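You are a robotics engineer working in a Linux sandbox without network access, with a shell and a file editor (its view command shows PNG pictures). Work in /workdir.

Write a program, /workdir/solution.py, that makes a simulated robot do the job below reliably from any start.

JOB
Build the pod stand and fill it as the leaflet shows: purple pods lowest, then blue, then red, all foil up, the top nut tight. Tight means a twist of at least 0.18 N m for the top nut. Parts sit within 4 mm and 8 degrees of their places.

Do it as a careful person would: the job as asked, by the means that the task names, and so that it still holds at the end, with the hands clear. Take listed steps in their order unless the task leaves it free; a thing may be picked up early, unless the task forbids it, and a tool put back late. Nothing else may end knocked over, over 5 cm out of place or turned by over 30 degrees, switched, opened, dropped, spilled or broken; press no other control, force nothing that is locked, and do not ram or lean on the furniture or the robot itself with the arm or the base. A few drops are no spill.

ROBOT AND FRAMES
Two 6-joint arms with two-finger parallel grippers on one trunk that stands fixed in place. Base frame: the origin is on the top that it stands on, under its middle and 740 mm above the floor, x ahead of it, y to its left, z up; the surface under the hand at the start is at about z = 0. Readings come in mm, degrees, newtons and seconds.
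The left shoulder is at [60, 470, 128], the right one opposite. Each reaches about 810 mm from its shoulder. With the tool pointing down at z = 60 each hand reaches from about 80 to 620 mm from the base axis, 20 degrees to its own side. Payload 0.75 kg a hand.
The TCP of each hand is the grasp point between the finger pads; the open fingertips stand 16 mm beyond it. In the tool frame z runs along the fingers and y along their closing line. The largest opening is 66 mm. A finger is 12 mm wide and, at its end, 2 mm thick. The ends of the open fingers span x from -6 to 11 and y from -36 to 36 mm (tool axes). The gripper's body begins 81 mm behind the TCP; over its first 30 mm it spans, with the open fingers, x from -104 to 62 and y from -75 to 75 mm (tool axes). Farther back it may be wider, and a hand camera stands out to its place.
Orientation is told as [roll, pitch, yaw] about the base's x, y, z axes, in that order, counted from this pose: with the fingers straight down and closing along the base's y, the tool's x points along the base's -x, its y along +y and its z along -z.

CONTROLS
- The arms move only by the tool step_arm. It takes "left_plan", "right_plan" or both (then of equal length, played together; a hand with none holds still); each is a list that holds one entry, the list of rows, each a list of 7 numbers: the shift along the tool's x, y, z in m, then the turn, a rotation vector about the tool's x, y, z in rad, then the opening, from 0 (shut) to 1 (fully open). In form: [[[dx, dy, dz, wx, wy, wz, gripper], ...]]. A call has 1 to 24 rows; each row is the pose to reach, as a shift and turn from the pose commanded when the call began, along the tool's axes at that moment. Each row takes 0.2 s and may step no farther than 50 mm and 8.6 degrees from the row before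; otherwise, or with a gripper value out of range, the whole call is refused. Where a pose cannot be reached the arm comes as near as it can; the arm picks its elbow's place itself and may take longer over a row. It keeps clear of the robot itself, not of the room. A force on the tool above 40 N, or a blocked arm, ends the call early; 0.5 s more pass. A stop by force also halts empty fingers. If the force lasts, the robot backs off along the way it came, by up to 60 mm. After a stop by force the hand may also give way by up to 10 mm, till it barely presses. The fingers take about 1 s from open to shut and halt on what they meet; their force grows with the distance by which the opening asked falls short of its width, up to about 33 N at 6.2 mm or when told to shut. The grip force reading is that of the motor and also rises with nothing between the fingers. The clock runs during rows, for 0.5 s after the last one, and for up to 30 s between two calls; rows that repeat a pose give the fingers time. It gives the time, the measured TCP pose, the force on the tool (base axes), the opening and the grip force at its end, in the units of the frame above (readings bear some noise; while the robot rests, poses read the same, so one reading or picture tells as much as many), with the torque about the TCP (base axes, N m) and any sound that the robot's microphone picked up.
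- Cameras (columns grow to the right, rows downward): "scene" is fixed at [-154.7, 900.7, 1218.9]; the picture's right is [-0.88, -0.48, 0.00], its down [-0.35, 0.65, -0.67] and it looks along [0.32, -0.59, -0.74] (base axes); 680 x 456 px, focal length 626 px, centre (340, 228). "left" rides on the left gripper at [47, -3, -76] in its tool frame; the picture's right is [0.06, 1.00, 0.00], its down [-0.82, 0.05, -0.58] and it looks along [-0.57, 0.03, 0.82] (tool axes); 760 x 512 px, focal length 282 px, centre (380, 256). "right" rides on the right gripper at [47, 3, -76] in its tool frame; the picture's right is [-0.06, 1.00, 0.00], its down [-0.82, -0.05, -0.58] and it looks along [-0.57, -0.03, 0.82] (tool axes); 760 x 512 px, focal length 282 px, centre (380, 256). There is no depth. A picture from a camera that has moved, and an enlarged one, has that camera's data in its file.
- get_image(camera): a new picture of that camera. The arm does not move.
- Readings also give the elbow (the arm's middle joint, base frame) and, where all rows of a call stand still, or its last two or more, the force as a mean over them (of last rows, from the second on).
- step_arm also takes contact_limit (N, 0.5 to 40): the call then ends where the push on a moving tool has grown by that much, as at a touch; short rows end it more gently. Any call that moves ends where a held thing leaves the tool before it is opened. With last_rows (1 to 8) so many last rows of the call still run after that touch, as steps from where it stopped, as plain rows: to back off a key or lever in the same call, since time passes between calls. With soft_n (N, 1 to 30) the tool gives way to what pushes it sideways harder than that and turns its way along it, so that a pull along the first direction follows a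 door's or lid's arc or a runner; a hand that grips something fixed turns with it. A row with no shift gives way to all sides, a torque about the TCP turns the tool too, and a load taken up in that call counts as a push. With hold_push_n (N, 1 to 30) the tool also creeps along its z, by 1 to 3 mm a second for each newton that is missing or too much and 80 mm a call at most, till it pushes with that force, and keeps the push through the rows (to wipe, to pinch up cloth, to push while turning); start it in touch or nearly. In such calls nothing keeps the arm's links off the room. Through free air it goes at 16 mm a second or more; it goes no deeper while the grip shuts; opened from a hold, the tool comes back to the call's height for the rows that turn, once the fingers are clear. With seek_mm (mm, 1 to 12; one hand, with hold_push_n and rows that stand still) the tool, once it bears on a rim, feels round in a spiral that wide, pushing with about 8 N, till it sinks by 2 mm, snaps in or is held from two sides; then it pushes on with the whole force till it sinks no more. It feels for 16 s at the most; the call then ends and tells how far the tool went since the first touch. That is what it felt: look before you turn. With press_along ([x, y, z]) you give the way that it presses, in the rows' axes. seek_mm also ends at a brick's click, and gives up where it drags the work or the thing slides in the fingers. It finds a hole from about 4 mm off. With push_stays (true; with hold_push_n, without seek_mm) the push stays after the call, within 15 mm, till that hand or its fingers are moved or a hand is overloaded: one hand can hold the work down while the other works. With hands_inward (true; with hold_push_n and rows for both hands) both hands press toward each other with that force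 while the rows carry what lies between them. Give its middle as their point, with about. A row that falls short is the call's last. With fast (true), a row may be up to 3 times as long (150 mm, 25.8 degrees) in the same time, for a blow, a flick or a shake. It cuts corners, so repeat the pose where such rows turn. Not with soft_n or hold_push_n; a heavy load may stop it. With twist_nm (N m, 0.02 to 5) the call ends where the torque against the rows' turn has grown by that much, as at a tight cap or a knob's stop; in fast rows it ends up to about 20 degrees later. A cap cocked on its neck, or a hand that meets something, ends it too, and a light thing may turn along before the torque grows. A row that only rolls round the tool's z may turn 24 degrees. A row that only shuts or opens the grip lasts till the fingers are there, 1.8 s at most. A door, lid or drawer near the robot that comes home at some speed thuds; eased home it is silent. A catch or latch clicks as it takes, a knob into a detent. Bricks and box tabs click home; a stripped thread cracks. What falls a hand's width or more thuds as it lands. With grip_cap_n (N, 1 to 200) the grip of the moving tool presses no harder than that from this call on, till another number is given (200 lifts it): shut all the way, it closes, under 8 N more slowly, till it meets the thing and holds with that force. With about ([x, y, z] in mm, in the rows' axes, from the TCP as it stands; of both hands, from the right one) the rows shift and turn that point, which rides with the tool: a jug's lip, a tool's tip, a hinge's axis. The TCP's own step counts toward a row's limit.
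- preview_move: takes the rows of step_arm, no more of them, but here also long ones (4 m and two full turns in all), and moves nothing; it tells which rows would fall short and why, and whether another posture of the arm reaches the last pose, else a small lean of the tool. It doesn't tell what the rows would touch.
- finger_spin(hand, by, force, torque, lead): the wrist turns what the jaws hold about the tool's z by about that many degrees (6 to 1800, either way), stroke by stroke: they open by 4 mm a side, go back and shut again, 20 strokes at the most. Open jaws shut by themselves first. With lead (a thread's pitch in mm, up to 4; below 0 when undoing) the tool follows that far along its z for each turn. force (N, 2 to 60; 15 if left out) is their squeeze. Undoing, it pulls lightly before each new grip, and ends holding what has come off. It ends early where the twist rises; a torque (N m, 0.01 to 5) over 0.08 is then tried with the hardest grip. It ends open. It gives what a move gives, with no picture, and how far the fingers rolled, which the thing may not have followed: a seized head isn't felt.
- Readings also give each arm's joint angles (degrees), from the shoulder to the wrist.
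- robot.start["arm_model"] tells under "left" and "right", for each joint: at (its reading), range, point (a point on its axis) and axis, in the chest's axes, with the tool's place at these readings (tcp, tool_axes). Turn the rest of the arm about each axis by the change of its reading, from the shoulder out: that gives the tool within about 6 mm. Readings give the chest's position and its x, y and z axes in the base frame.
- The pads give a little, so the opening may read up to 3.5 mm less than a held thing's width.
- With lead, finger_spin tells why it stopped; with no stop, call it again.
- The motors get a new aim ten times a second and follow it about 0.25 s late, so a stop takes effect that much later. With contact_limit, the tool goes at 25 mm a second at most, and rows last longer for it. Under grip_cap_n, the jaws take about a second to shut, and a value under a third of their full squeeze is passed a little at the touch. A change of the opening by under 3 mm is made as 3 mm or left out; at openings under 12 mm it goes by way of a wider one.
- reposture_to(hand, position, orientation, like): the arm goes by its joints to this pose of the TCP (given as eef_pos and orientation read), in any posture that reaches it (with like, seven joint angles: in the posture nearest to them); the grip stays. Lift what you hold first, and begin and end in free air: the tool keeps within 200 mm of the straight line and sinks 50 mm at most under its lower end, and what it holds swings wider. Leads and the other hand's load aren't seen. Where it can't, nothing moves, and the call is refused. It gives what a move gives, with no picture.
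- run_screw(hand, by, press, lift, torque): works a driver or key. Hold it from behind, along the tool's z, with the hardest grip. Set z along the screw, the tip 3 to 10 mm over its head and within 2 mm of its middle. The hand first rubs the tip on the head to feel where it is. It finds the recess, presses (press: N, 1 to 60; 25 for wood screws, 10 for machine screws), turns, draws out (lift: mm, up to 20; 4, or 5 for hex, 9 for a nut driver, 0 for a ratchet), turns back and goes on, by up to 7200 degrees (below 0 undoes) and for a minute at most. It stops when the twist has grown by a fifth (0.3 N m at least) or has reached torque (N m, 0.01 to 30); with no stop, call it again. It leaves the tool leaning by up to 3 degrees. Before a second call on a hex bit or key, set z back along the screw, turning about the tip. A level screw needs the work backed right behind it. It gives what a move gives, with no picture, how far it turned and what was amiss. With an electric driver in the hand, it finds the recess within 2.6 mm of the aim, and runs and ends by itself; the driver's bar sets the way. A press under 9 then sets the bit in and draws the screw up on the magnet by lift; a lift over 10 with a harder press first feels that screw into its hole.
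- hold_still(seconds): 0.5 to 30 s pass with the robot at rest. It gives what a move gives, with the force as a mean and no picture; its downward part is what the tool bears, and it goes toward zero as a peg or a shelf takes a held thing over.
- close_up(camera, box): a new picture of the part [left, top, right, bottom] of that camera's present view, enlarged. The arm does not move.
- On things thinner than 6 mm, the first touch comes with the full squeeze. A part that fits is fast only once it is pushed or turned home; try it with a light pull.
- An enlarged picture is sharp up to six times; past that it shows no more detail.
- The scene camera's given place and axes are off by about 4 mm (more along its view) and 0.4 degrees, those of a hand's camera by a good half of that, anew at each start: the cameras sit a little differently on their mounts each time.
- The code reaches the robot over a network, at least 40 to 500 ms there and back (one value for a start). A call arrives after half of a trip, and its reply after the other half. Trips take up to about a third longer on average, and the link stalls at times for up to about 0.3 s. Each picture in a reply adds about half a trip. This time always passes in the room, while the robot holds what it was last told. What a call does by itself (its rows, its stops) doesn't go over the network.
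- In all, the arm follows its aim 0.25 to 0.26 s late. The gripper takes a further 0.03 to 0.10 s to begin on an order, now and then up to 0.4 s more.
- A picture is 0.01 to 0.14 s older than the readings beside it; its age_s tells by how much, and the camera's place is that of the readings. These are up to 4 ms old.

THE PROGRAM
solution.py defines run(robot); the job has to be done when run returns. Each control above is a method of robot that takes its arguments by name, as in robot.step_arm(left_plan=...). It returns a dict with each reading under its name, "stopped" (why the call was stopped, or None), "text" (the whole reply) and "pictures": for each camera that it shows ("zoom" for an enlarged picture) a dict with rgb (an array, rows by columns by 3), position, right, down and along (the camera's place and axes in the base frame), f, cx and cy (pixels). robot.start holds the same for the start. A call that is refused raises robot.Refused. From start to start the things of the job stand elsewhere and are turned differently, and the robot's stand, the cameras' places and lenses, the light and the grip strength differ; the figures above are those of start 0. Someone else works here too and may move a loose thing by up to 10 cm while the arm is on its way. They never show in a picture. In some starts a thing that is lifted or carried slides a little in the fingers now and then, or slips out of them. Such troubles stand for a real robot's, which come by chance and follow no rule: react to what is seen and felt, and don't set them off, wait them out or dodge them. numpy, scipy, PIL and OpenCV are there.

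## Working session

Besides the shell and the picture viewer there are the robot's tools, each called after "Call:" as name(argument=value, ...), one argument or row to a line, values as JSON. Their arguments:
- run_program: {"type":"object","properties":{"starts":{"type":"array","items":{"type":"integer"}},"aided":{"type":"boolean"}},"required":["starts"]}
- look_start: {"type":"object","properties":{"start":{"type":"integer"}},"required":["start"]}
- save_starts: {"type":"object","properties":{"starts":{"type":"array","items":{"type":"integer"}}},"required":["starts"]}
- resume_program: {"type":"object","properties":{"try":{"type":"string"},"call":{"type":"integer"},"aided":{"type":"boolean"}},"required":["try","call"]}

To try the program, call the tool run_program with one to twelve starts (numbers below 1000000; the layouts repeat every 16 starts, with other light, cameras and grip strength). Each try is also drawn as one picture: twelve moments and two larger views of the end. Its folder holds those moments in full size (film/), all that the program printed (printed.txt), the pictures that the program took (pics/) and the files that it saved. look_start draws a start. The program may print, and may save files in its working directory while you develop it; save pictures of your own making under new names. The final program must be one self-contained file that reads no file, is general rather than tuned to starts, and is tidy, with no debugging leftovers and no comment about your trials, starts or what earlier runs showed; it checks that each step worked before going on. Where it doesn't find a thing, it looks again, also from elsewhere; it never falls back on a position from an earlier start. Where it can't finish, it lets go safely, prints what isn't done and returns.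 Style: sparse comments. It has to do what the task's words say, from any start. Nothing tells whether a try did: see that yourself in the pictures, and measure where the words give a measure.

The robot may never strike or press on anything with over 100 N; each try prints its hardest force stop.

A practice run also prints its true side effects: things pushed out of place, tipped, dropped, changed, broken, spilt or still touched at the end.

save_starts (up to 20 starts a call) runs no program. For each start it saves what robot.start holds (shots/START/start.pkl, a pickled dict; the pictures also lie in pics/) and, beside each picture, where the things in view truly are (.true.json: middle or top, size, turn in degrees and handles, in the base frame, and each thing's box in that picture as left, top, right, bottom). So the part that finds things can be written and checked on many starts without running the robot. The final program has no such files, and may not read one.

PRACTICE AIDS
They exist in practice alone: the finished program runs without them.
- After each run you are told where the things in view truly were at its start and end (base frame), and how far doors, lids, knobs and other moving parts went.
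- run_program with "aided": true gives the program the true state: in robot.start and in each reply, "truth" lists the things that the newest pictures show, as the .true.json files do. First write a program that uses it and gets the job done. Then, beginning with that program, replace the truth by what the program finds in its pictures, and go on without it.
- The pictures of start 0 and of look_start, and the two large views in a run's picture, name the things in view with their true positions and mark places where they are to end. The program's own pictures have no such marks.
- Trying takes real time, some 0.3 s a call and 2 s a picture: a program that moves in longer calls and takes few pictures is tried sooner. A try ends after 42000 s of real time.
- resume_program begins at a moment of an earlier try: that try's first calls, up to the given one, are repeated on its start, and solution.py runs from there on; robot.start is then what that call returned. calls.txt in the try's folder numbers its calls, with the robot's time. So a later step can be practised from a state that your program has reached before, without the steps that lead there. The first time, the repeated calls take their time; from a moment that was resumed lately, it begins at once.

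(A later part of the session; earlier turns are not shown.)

```bash
cd /workdir && cat dev/build.sh && wc -l src/*.py && ls runs 2>/dev/null | tail; ls
```

```text
#!/bin/bash
# build.sh [dev files...] -> solution.py
cd /workdir; cat src/*.py "$@" > solution.py; python -m py_compile solution.py && wc -l solution.py
  330 src/10_geom.py
  282 src/20_vision.py
  212 src/30_arm.py
  318 src/40_world.py
  216 src/50_plan.py
  233 src/60_watch.py
  203 src/70_handle.py
  239 src/80_job.py
 2033 total
041_start11
041_start12
041_start6
042_start10
042_start2
042_start3
042_start5
042_start7
042_start8
043_start23
__pycache__
bak
dev
pics
runs
shots
solution.py
src
start0
```

```bash
cd /workdir && cat src/80_job.py
```

```text
# ---------------------------------------------------------------- the job

THREAD_TURN = THREAD / 1.25 * 2 * np.pi
SNUG, TIGHT = 0.15, (0.33, 0.26, 0.2)  # twists in N m that end a stroke
PLAY = 7 * DEG  # of the top post on its peg, to either side
UNWIND = (19 * DEG, -PLAY)  # turns that centre the square pegs in their play once the nut is tight


class Builder(Handler):
    tight = False
    checked = False  # whether the covered pods have been looked at since the stand last changed

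    def sight_nut(self, arm):
        """Measures the nut on its stud; returns its height above the lid."""
        nut, lid = self.parts(NUT)[0], self.parts(LID)[0]
        view = arm.look()
        if self.sight_stand(view) is None:
            raise Trouble("the stand is not where it was")
        fit = view.fit_well(NUT, nut.T, spread((1, 1, 2), (DEG, DEG, 1e-4)), 3, tries=4)
        if fit.good < NUT.fair or apart(fit.T, lid.T) > 4:
            raise Trouble("the nut is not seen on its stud")
        nut.T[2, 3] = fit.T[2, 3]
        return nut.T[2, 3] - lid.T[2, 3] - LID.height

    def reach_nut(self):
        """Brings open fingers around the nut; returns the way to turn it."""
        way = self.cheapest(self.strokes(self.parts(NUT)[0]))
        if way is None:
            raise Trouble("the nut cannot be reached")
        self.tried.append(way)
        arm, nut, middle = way.arm, way.thing, way.heading - way.span / 2
        self.park(self.other(arm))
        arm.opening = OPEN
        self.go(arm, arm.joints(drawn_back(way.grip.hand(nut.T, middle, way.tilt))))
        self.sight_nut(arm)
        arm.opening = way.grip.taking
        for height in (15, 0):
            arm.glide(raised(way.grip.hand(nut.T, middle, way.tilt), height), 10.0)
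        return way

    def swing(self, way, angle, step, sink=0.0, **options):
        """Swings the hand about the nut's axis."""
        arm, T = way.arm, raised(way.thing.T, -sink)
        headings = heading_of(arm.tool()) + np.linspace(0, angle, min(2 + int(abs(angle) / step), 24))[1:]
        arm.lead([arm.joints(way.grip.hand(T, heading, way.tilt)) for heading in headings], arm.opening == 0, **options)

    def grip_nut(self, way, heading):
        arm = way.arm
        self.swing(way, wrap(heading - heading_of(arm.tool())), 6 * DEG)
        arm.settle(way.grip.hand(way.thing.T, heading, way.tilt), 0.9, 3)
        arm.set_fingers(0)
        if not way.grip.holds(arm.width):
            raise Trouble("the fingers missed the nut")

    def stroke(self, way, angle, step, torque, afterwards=()):
        """Grips the nut, turns it and lets go; tells whether the twist stopped it."""
        self.grip_nut(way, way.heading - (way.span + angle) / 2)
        try:
            self.swing(way, angle, step, 2.0 if angle < 0 else 0.5, twist_nm=torque)
            stopped = False
        except Interrupted as stop:
            if "torque" not in str(stop):
                raise
            stopped = True
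        for back in afterwards if stopped else ():
            self.swing(way, back, step, 1.0)
        way.arm.set_fingers(way.grip.taking)
        return stopped

    def square_up(self, way):
        """Turns the stand by its nut until the other hand sees the top tier in line with the lowest."""
        viewer, tiers = self.other(way.arm), self.parts(TIER)

        def twist():
            self.sight_tiers(viewer.look())
            return wrap(yaw_of(tiers[-1].T) - yaw_of(tiers[0].T), QUARTER)

        places = [q for _, q in self.side_viewpoints([viewer]) if self.room(viewer)(q) > 10]
        if not places:
            return
        self.go(viewer, places[0])
        for _ in range(3):
            off = twist()
            if abs(off) < 2 * DEG:
                break
            sense = -np.sign(off)
            self.grip_nut(way, way.heading - way.span / 2)
            for _ in range(10):
                self.swing(way, sense * 2.5 * DEG, 2.5 * DEG, 1.0)
                if sense * twist() > -1.2 * DEG:
                    break
            self.swing(way, -sense * PLAY, 2.5 * DEG, 1.0)
            way.arm.set_fingers(way.grip.taking)

    def tighten(self):
        """Runs the nut down stroke by stroke and tightens it."""
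        way = self.reach_nut()
        for _ in range(int(1.5 * THREAD_TURN / way.span)):
            stopped = self.stroke(way, -way.span, 5 * DEG, SNUG)
            if self.sight_nut(way.arm) < 1.5 and stopped:
                break
        else:
            raise Trouble("the nut does not run down")
        if not any(self.stroke(way, -min(way.span, 60 * DEG), 2.5 * DEG, torque, UNWIND) for torque in TIGHT):
            raise Trouble("the nut does not come tight")
        if self.sight_nut(way.arm) > 1.5:
            raise Trouble("the nut is not down on the lid")
        self.tight = True
        self.square_up(way)
        self.withdraw(way.arm, way.arm.tool())

    def loosen(self):
        way = self.reach_nut()
        for _ in range(int(1.2 * THREAD_TURN / way.span)):
            self.stroke(way, way.span, 5 * DEG, 2 * TIGHT[0])
            height = self.sight_nut(way.arm)
        self.withdraw(way.arm, way.arm.tool())
        if height < THREAD - 1.5:
            raise Trouble("the nut does not come off")

    def in_the_way(self):
        """The uppermost of the parts that have to come off again before a pod can be put back, if there are any."""
        unfilled = [tier for tier, kind in zip(self.parts(TIER), PODS) if self.seats_for(kind)]
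        above = [thing for thing in self.built + self.strays() if unfilled and thing.T[2, 3] > unfilled[0].T[2, 3] + 50]
        return max(above, key=lambda thing: thing.T[2, 3], default=None)

    def take_off(self, thing):
        if thing in self.built:
            if thing.kind is NUT:
                self.loosen()
            self.built.remove(thing)
            self.loose.append(thing)
        self.shift(thing)

    def hemmed_in(self):
        """A thing that can be taken now but not beside the finished stand, if there is one."""
        for thing in [thing for thing in self.loose if apart(thing.T, self.built[0].T) < 200]:
            self.built.append(Thing(BASE, raised(self.built[0].T, 190)))
            reachable = any(option.cost < 14 for option in self.shifting_options(thing))
            self.built.pop()
            if not reachable and self.cheapest(self.shifting_options(thing)):
                return thing

    def fetch(self, kind):
        """Picks up a thing of this kind, or does what has to be done before that."""
        strays = self.strays()
        obstacle = next((thing for thing in strays if thing.kind is not kind), None) or (kind is TIER and self.hemmed_in())
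        if obstacle:
            return self.shift(obstacle)
        things, seats = strays or [thing for thing in self.loose if thing.kind is kind], self.seats_for(kind)
        option = self.cheapest(option for thing in things for option in self.direct_options(thing, seats))
        if option is None:
            return self.shift(things[0])
        if kind is LID:  # it will hide the stand from the hand that holds it
            for arm, q in self.viewpoints(self.top(), [option.arm])[:1]:
                if self.sight_stand(self.scan_from(arm, q)) is None:
                    raise Trouble("the stand is not where it was")
        self.take(option)

    def begin(self):
        if not self.loose:
            self.survey()
        if self.missing(BASE):
            self.search(BASE)
        self.built = [thing for thing in self.loose if thing.kind is BASE][-1:]
        self.loose = [thing for thing in self.loose if thing.kind is not BASE]

    def advance(self):
        """Does the next thing that there is to do."""
        arm = next((arm for arm in self.arms if arm.held), None)
        left = self.steps_left()
        if not self.built:
            self.begin()
        elif arm and arm.held.kind is left[0] and arm.grip is GRIPS[left[0]] and arm.attempts < 3:
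            self.insert(arm)
        elif arm:
            self.put_down(arm)
        elif self.in_the_way():
            self.take_off(self.in_the_way())
        elif not left and not self.tight:
            self.tighten()
        elif self.built[-1].kind in (TIER, LID, NUT) and not self.checked:
            self.look_under()
            self.checked = True
        elif self.missing(left[0]):
            self.search(left[0])
        else:
            self.fetch(left[0])

    def recover(self):
        for arm in self.arms:
            self.free(arm)
        if self.built:
            self.inspect()

    def build(self):
        trouble, moves, failures, setbacks = None, 0, 0, 0
        while not (self.tight and self.checked):
            if moves > 30 or failures > 8 or setbacks > 40:
                raise trouble or Trouble("the work does not get on")
            size, moves = len(self.built), moves + 1
            try:
                if trouble:
                    self.recover()
                trouble = None
                self.advance()
            except Trouble as new:
                trouble, failures = new, failures + 1
                print(f"Trying again: {trouble}.")
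            if len(self.built) != size:
                moves, failures, setbacks = 0, 0, setbacks + (len(self.built) < size)
                self.tried, self.tight, self.checked = [], False, False

    def leave(self):
        """Sets down whatever is still held and takes both hands away."""
        for arm in self.arms:
            for _ in range(3):
                try:
                    self.free(arm)
                    if arm.held:
                        self.put_down(arm)
                    self.park(arm)
                    break
                except Trouble as trouble:
                    print(f"The {arm.side} hand is not clear yet: {trouble}.")


def run(robot):
    builder = Builder(robot)
    try:
        builder.build()
        print("The stand is built and filled, and its nut is tight.")
    except Trouble as trouble:
        left = [f"place a {kind.name}" for kind in builder.steps_left()]
        left.append("check the covered pods" if builder.tight else "tighten the nut")
        print(f"Stopped: {trouble}. Not done: {', '.join(left)}.")
    builder.leave()
```

```bash
cd /workdir && cat src/70_handle.py src/60_watch.py
```

```text
# ---------------------------------------------------------------- handling

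class Handler(Watcher):
    def take(self, option):
        """Picks a thing up, unless a close look calls for a new plan; tells whether it did."""
        thing, arm, grip = option.thing, option.arm, option.grip
        kind, before = thing.kind, thing.T
        self.tried.append(option)
        view = self.scan_from(arm, arm.joints(drawn_back(grip.hand(before, option.heading, option.tilt))))
        if thing not in self.loose or thing.kind is not kind or self.adopt(view, thing):
            return False
        if not self.sight(view, thing):
            self.forget(thing)
            return False
        if 10 * DEG < lean_of(before) < 150 * DEG and kind.radius < 30:
            swing = wrap(lie_of(thing.T) - lie_of(before))
        else:
            swing = wrap(yaw_of(thing.T) - yaw_of(before), QUARTER) * (kind.square and lean_of(before) < QUARTER)
        H = grip.hand(thing.T, option.heading + swing, option.tilt)
        changed = apart(before, thing.T) > 12 or abs(lean_of(thing.T) - lean_of(before)) > 12 * DEG or abs(swing) > 12 * DEG
        if changed or np.isinf(self.rater(arm, thing, grip.taking, LIFT)(H)):
            self.tried.remove(option)
            return False
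        arm.opening = grip.taking
        arm.glide(raised(H, 15))
        if not self.sight(arm.look(), thing):
            self.forget(thing)
            raise Trouble(f"the {kind.name} is no longer there")
        H = grip.hand(thing.T, option.heading + swing, option.tilt)
        arm.settle(raised(H, 15), 1.5, 2)
        arm.glide(H, 6.0)
        if arm.tool()[2, 3] > H[2, 3] + 7:
            raise Trouble("the fingers have met something")
        arm.settle(H, 0.9, 4)
        arm.set_fingers(0, grip.force)
        if not grip.holds(arm.width):
            raise Trouble(f"the fingers missed the {kind.name}")
        self.loose.remove(thing)
        arm.held, arm.grip, arm.grasp, arm.attempts = thing, grip, inverse(arm.tool()) @ thing.T, 0
        arm.grasp[1, 3] -= carry(arm.grasp, grip.height * UP)[1]
        arm.glide(raised(H, LIFT), 14.0)
        return True

    def hover(self, arm, seat):
        self.park(self.other(arm))
        self.go(arm, arm.joints(raised(seat.T, seat.hover) @ inverse(arm.grasp)), 28.0)

    def release(self, arm):
        thing, H = arm.held, arm.tool()
        thing.T = arm.load()
        if lean_of(thing.T) < thing.kind.steady + 3 * DEG and thing.T[2, 3] < 12:
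            thing.T = level(thing.T)
        self.loose.append(thing)
        arm.held = None
        arm.set_fingers(arm.grip.leaving)
        self.withdraw(arm, H)
        return thing

    def withdraw(self, arm, H):
        arm.glide(raised(H, 18), 12.0)
        arm.glide(drawn_back(H), 16.0)
        arm.set_fingers(OPEN)

    def put_down(self, arm):
        """Sets the held thing down on a free place on the table."""
        kind, seat = arm.held.kind, self.landing(arm)
        self.hover(arm, seat)
        seen = self.sight_held(self.scan(arm))
        others = np.vstack([thing.drums() for thing in self.loose + self.built])
        if arm.width < 5 or gap_to_drums(moved_balls(seat.T, thing_balls(kind)), others) < 5:
            raise Trouble(f"the {kind.name} cannot be set down here")
        back = inverse(arm.grasp)
        arm.glide(raised(seat.T, 7) @ back, 8.0)
        if seen:
            arm.glide(raised(seat.T, -2) @ back, 2.5, touching=True)
        self.release(arm)

    def shift(self, thing):
        """Sets a thing upright or at a better place; if it cannot be reached, a neighbour of it."""
        near = sorted((t for t in self.loose if apart(t.T, thing.T) < 130), key=lambda t: apart(t.T, thing.T))
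        option = next(filter(None, (self.cheapest(self.shifting_options(t)) for t in near)), None)
        if option is None:
            self.forget(thing)
            raise Trouble(f"the {thing.kind.name} cannot be reached")
        if self.take(option):
            self.put_down(option.arm)

    def free(self, arm):
        """Lifts a hand clear after a step has gone wrong, and notes whether it has lost what it held."""
        if arm.held:
            arm.set_fingers(0, arm.grip.force)
            if arm.width < 5:
                arm.held.T = arm.load()
                self.forget(arm.held)
                arm.held = None
            else:
                self.sight_held(arm.look())
        elif arm.opening < 5:
            arm.set_fingers(max(arm.width + 10, 20))
        clearance = self.room(arm, load=arm.held and (arm.held.kind, arm.grasp), floor=28)
        for _ in range(5):
            H = arm.tool()
            path = arm.line(raised(H, 16)) or arm.line(H @ pose((0, 0, -16)))
            if clearance(arm.q) > 12 or path is None:
                break
            arm.follow(path, 8.0, touching=True)

    def show_socket(self, arm):
        """Lets the other hand see how the square socket under the top post is turned."""
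        viewer, s = self.other(arm), arm.sign
        tilt = min(np.arccos(-arm.grasp[2, 2]) + 15 * DEG, 52 * DEG)
        rooms = self.room(arm, load=(TOP_POST, arm.grasp), alone=True), self.room(viewer, OPEN, alone=True)
        for x in (205, 165, 450, 490):
            goals = (arm.joints(hand_pose((x, 90 * s, 300), (x / 12 - 89) * s * DEG, tilt)),
                     viewer.joints(hand_pose((x, -75 * s, 160), 88 * s * DEG, 45 * DEG)))
            if all(q is not None and clearance(q) > 15 for q, clearance in zip(goals, rooms)):
                break
        else:
            raise Trouble("there is no room to look at the top post's socket")
        self.go(arm, goals[0], 28.0)
        viewer.opening = OPEN
        self.go(viewer, goals[1])
        self.sight_held(arm.look())
        T = arm.load()
        view = viewer.look(T[:3, 3], 5)
        fingers = [(finger_shape(arm.width), arm.tool())]
        body = view.fit_well(TOP_POST, T, spread(3, 1.5 * DEG), 5, fingers)
        fit = view.fit_any_yaw(SOCKET, body.T, spread(1, np.array([1, 1, 12]) * DEG, T[:3, :3]), 1.5, fingers)
        if fit.good < 0.75:
            raise Trouble("the top post's socket was not seen")
        arm.grasp = arm.grasp @ standing(0, 0, 0, yaw_of(inverse(T) @ fit.T))

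    def line_up(self, arm):
        """Brings the held thing over its seat and measures both; returns the seat as this arm finds it."""
        kind = arm.held.kind
        for _ in range(3):
            seat = self.seating(arm, self.seats_for(kind))
            if seat is None:
                raise Trouble(f"the {kind.name} cannot be seated as it is held")
            self.hover(arm, seat)
            view = arm.look()
            if not self.sight_held(view):
                raise Trouble(f"the {kind.name} is not in the hand as it should be")
            change = self.sight_stand(view)
            if change is None:
                raise Trouble("the stand is not where it was")
            seat.T = change @ seat.T
            off = difference(arm.load(), raised(seat.T, seat.hover))
            if np.linalg.norm(off[:3]) < 9 and np.linalg.norm(off[3:]) < 8 * DEG:
                return seat
        raise Trouble(f"the {kind.name} does not stay as it is held")

    def rub(self, arm, T, radius, twist, sink):
        """Circles and twists the held thing a little about the pose T while it is pressed down by sink mm."""
        stations = []
        for k in range(1, 19):
            a, size = k * 36 * DEG, min(k, 18 - k, 3) / 3
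            shift = np.r_[size * radius * np.cos(a), size * radius * np.sin(a), -sink * min(0.3 + k / 16, 1)]
            stations.append(arm.joints(nudged(T, shift, UP * size * twist * np.sin(1.5 * a)) @ inverse(arm.grasp)))
        arm.lead(stations, touching=True)

    def lower(self, arm, seat):
        """Feels the held thing into its seat."""
        kind, back, entry = arm.held.kind, inverse(arm.grasp), raised(seat.T, seat.depth)
        entered = max(seat.depth - 4.5, 3)

        def height():
            return arm.load()[2, 3] - seat.T[2, 3]

        arm.glide(raised(entry, 5) @ back, 8.0)
        arm.settle(raised(entry, 3.5) @ back, 0.8, 4)
        if kind in PODS:
            arm.glide(raised(entry, -8) @ back, 3.0, touching=True)
        for radius, twist in ((1.5, 2), (2.5, 3), (4, 5)):
            if height() > entered:
                self.rub(arm, entry, radius, twist * DEG, 7)
        if height() > entered + 0.5:
            raise Trouble(f"the {kind.name} does not enter its seat")
        arm.glide(raised(seat.T, -1 if kind in PODS else -3) @ back, 5.0, touching=True)
        for radius, sink in ((1, 5), (1.5, 9)):
            if height() > (2.5 if kind in PODS else 1.8):
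                self.rub(arm, seat.T, radius, 1.5 * DEG, sink)
        if height() > 4:
            raise Trouble(f"the {kind.name} does not go home")
        if kind not in PODS:  # so that the stand is not under load when the fingers open
            arm.settle(raised(seat.T, height() + 0.3) @ back, 0.9, 4, touching=True)
        elif self.sight_held(arm.look()) and (height() > 5 or lean_of(arm.load()) > 11 * DEG):
            raise Trouble(f"the {kind.name} has caught on the rim of its cup")

    def insert(self, arm):
        """Puts the held thing in its place and looks whether it sits there and has left the pods in theirs."""
        arm.attempts += 1
        if arm.held.kind is TOP_POST:
            self.show_socket(arm)
        self.lower(arm, self.line_up(arm))
        thing = self.release(arm)
        view = arm.look()
        if self.sight_stand(view) is None or not self.adopt(view, thing):
            raise Trouble(f"the {thing.kind.name} does not sit right")
        if any(self.judge(view, pod, pod.T)[0] is False for pod in self.exposed() if pod.kind in PODS and pod is not thing):
            raise Trouble("a pod may have left its cup")


# ---------------------------------------------------------------- keeping track

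STEPS = [TIER] + [PODS[0]] * 4 + [POST, TIER] + [PODS[1]] * 4 + [POST, TIER] + [PODS[2]] * 4 + [TOP_POST, LID, NUT]
CUP_FLOOR = 4.0
THREAD = 7.3  # the nut slides down the stud until it is this high above the lid


class Watcher(Planner):
    def parts(self, *kinds):
        return [thing for thing in self.built if thing.kind in kinds]

    def steps_left(self):
        left = list(STEPS)
        for thing in self.built[1:]:
            left.remove(thing.kind)
        return left

    def seats_for(self, kind):
        if kind in PODS:
            cups = [self.parts(TIER)[PODS.index(kind)].T @ pose(cup + CUP_FLOOR * UP) for cup in CUPS]
            return [Seat(T, TIER.height - CUP_FLOOR) for T in cups if all(apart(T, pod.T) > 15 for pod in self.parts(kind))]
        if kind in (LID, NUT):
            post = self.parts(TOP_POST)[0].T
            return [Seat(raised(post, 44), 29) if kind is LID else Seat(raised(post, 61 + THREAD), 12 - THREAD)]
        peg = self.parts(BASE, POST)[-1]
        foot = peg.kind.height - 30
        return [Seat(raised(peg.T, foot), 30) if kind is TIER else Seat(raised(peg.T, foot + 14), 16)]

    def uppermost(self):
        """The top tier with its peg and all that is on it."""
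        tiers = self.parts(TIER)
        return [thing for thing in self.built if not tiers or thing.T[2, 3] > tiers[-1].T[2, 3] - 44.5]

    def top(self):
        return np.r_[self.built[0].T[:2, 3], max(thing.T[2, 3] + thing.kind.drums[0, 3] for thing in self.built)]

    def strays(self):
        """Loose things that lie on the stand."""
        return [thing for thing in self.loose
                if apart(thing.T, self.built[0].T) < 85 and carry(thing.T, thing.kind.core)[2] > thing.kind.core[2] + 9]

    def missing(self, kind):
        held = [arm.held for arm in self.arms if arm.held]
        return sum(thing.kind is kind for thing in self.loose + self.built + held) < kind.count

    def around(self, arm, without=None):
        """Outlines of all that may hide a thing from this arm's camera."""
        things = outlines(thing for thing in self.loose + self.built if thing is not without)
        return things + [(arm.held.kind.shape, arm.load())] if arm.held else things

    def scan(self, arm):
        view = arm.look()
        cover = outlines(self.built + [thing for thing in self.loose if not thing.stands()])
        self.take_in(view, view.find(3, cover + ([(arm.held.kind.shape, arm.load())] if arm.held else [])))
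        return view

    def scan_from(self, arm, q):
        self.park(self.other(arm))
        arm.opening = OPEN
        self.go(arm, q)
        return self.scan(arm)

    def spot(self, view, kind):
        """Notes a missing thing that the view shows fallen."""
        fit = self.missing(kind) and view.find_fallen(kind, self.loose + self.built, self.built)
        if fit and not self.refuted(fit):
            self.loose.append(Thing(kind, fit.T, fit.size))

    def sight(self, view, thing):
        """Measures a loose thing closely; False if it is not there."""
        if thing.stands():
            prior = spread((6, 6, 1), np.array([0.4, 0.4, 6]) * DEG)
        else:
            prior = spread((5, 5, 5 if thing in self.strays() else 2), 8 * DEG)
        fit = view.fit_well(thing.kind, thing.T, prior, 4, self.around(view.arm, thing), 3 if thing.stands() else 15)
        if fit.good < thing.kind.fair or fit.seen < 0.3:
            return False
        thing.T, thing.size = fit.T, fit.size
        if thing.stands():
            thing.T = level(fit.T)
        return True

    def sight_held(self, view):
        """Measures how a thing sits in the fingers; False if it is not seen there."""
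        arm, kind = view.arm, view.arm.held.kind
        guess, closing = arm.load(), arm.tool()[:3, 1]
        axes = np.c_[unit(np.cross(closing, guess[:3, 2])), closing, guess[:3, 2]]
        near, far = (spread((3 * k, 1.5, 3 * k), np.array([1.5, 4, 4 if kind.square else 0.01]) * k * DEG, axes) for k in (1, 3))
        fit = view.fit_near_or_far(kind, guess, near, far, 5, outlines(self.built))
        if fit.good > kind.fair:
            arm.grasp = inverse(arm.tool()) @ fit.T
        return fit.good > kind.fair

    def as_one(self, things):
        frame = level(self.built[0].T, self.top()[2])
        return Assembly([(shape, inverse(frame) @ T) for shape, T in outlines(things)]), frame

    def move_stand(self, change):
        for thing in self.built:
            thing.T = change @ thing.T

    def sight_stand(self, view):
        """Follows the stand by its upper parts; returns how the view shows it moved, None if it is not there."""
        stand, frame = self.as_one(self.uppermost())
        cover = outlines(self.strays()) + ([(view.arm.held.kind.shape, view.arm.load())] if view.arm.held else [])
        fit = view.fit_well(stand, frame, spread((2, 2, 1), np.array([0.25, 0.25, 2]) * DEG), 3, cover, 4)
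        if fit.size < (90 if fit.good > 0.7 else 200):
            return np.eye(4)
        if fit.good < 0.33:
            return None
        flat = level(fit.T, frame[2, 3])
        self.move_stand(flat @ inverse(frame))
        view.T = flat @ inverse(fit.T) @ view.T
        return fit.T @ inverse(frame)

    def find_stand(self, view):
        """Looks for the stand within a hand's width of where it was."""
        stand, frame = self.as_one(self.uppermost())
        prior = spread((15, 15, 1), np.array([0.25, 0.25, 15]) * DEG)
        fits = [view.fit(stand, nudged(frame, (x, y, 0), UP * yaw * DEG), prior, 10) for yaw in (0, 30, -30)
                for x in range(-100, 101, 25) for y in range(-100, 101, 25) if np.hypot(x, y) < 115]
        fit = max(fits, key=lambda fit: fit.good * min(fit.size, 600))
        if fit.good > 0.45 and fit.size > 300:
            self.move_stand(level(fit.T, frame[2, 3]) @ inverse(frame))
            return self.sight_stand(view)

    def sight_tiers(self, view):
        """Measures in a view from the side how far each tier is turned."""
        stand, frame = self.as_one(self.built)
        fit = view.fit_well(stand, frame, spread(4, np.array([1, 1, 2]) * DEG), 4, tries=3)
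        if fit.good < 0.33:
            raise Trouble("the stand is not where it was")
        view.T = frame @ inverse(fit.T) @ view.T
        for tier, kind in zip(self.parts(TIER), PODS):
            things = [tier] + self.parts(kind)
            cover = outlines(thing for thing in self.built if thing not in things)
            fit = view.fit_well(self.as_one(things)[0], frame, spread(0.5, np.array([0.1, 0.1, 4]) * DEG), 3, cover, 3)
            for thing in things if fit.good > TIER.fair else ():
                thing.T = turned(frame, yaw_of(inverse(frame) @ fit.T)) @ inverse(frame) @ thing.T

    def judge(self, view, thing, T):
        """Whether a thing is at this pose (None if the view cannot tell), and the fit that tells so."""
        kind = thing.kind
        near, far = (spread((1.5 * k, 1.5 * k, 2 + 2 * k), np.array([3, 3, 4 if kind.square else 0.01]) * k * DEG) for k in (1, 3))
        fit = view.fit_near_or_far(kind, T, near, far, 4, self.around(view.arm, thing))
        aside, height, lean = (6.5, 4.5, 9) if kind in PODS else (4.0, 3.0, 5)
        rise = fit.T[2, 3] - T[2, 3]
        there = apart(fit.T, T) < aside and abs(rise) < height and lean_of(fit.T) < lean * DEG
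        if fit.seen < 0.45:
            return None, fit
        if there and fit.good > kind.fair:
            return True, fit
        return None if fit.good > 0.35 and (there or (kind in PODS and rise < -2.5)) else False, fit

    def adopt(self, view, thing):
        """Adds a thing to the stand if it is the next one and is seen in its seat."""
        if thing not in self.strays() or thing.kind is not self.steps_left()[0]:
            return False
        seat = min(self.seats_for(thing.kind), key=lambda seat: apart(seat.T, thing.T))
        there, fit = self.judge(view, thing, matched(thing.kind, seat.T, thing.T))
        if there:
            thing.T = standing(*seat.T[:3, 3], yaw_of(fit.T))
            self.loose.remove(thing)
            self.built.append(thing)
        return bool(there)

    def exposed(self):
        """The parts of the stand that nothing covers."""
        tiers, lids = self.parts(TIER), self.parts(LID)
        return [thing for thing in self.built[1:] if thing.T[2, 3] > (lids or tiers)[-1].T[2, 3] - 1]

    def review(self, view, doubts):
        """Clears the parts that a view shows in their seats and adds to the doubt about those that it does not."""
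        for thing in list(doubts):
            there, fit = self.judge(view, thing, thing.T)
            if there:
                del doubts[thing]
            elif there is not None:
                doubts[thing] += 2 if fit.good > thing.kind.convincing and lean_of(fit.T) > 20 * DEG else 1

    def strike_off(self, doubts):
        for thing in [thing for thing in doubts if doubts[thing] > 1]:
            for gone in [t for t in self.built if t is thing or (thing.kind not in PODS and t.T[2, 3] > thing.T[2, 3])]:
                self.built.remove(gone)
                self.forget(gone)

    def inspect(self):
        """Makes sure where the stand is, and takes the parts that have left their seats off its list."""
        doubts, found = dict.fromkeys(self.exposed(), 0), False
        for arm, q in self.viewpoints(self.top(), [arm for arm in self.arms if not arm.held]):
            view = self.scan_from(arm, q)
            for kind in KINDS:
                self.spot(view, kind)
            if self.sight_stand(view) is None and self.find_stand(view) is None:
                continue
            found = True
            self.review(view, doubts)
            for thing in self.strays():
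                self.adopt(view, thing)
            if not doubts:
                break
        if not found:
            raise Trouble("the stand was not found")
        self.strike_off(doubts)

    def side_viewpoints(self, arms):
        return self.viewpoints(self.top() * (1, 1, 0.33), arms, (42, 48, 54), 195)

    def look_under(self):
        """Looks from the side at the pods that are covered, and takes those that have left their cups off the list."""
        doubts = {pod: 0 for pod in self.parts(*PODS) if pod not in self.exposed()}
        for arm, q in self.side_viewpoints(self.arms):
            if not doubts:
                break
            view = self.scan_from(arm, q)
            self.sight_tiers(view)
            self.review(view, doubts)
        self.strike_off(doubts)

    def search(self, kind):
        """Looks for a thing, first around the place where it was last seen and then all over the table."""
        x, y = next((thing.T[:2, 3] for thing in reversed(self.gone) if thing.kind is kind), np.reshape(TABLE, (2, 2)).mean(1))
        point = np.array([x, y, 15])
        places = self.viewpoints(point, self.arms)[:3] + self.lookouts(point)
        if self.built and np.hypot(*(point - self.top())[:2]) < 130:
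            places = self.viewpoints(self.top(), self.arms)[:2] + places
        for arm, q in places:
            self.spot(self.scan_from(arm, q), kind)
            if not self.missing(kind):
                return
        raise Trouble(f"a {kind.name} was not found")
```

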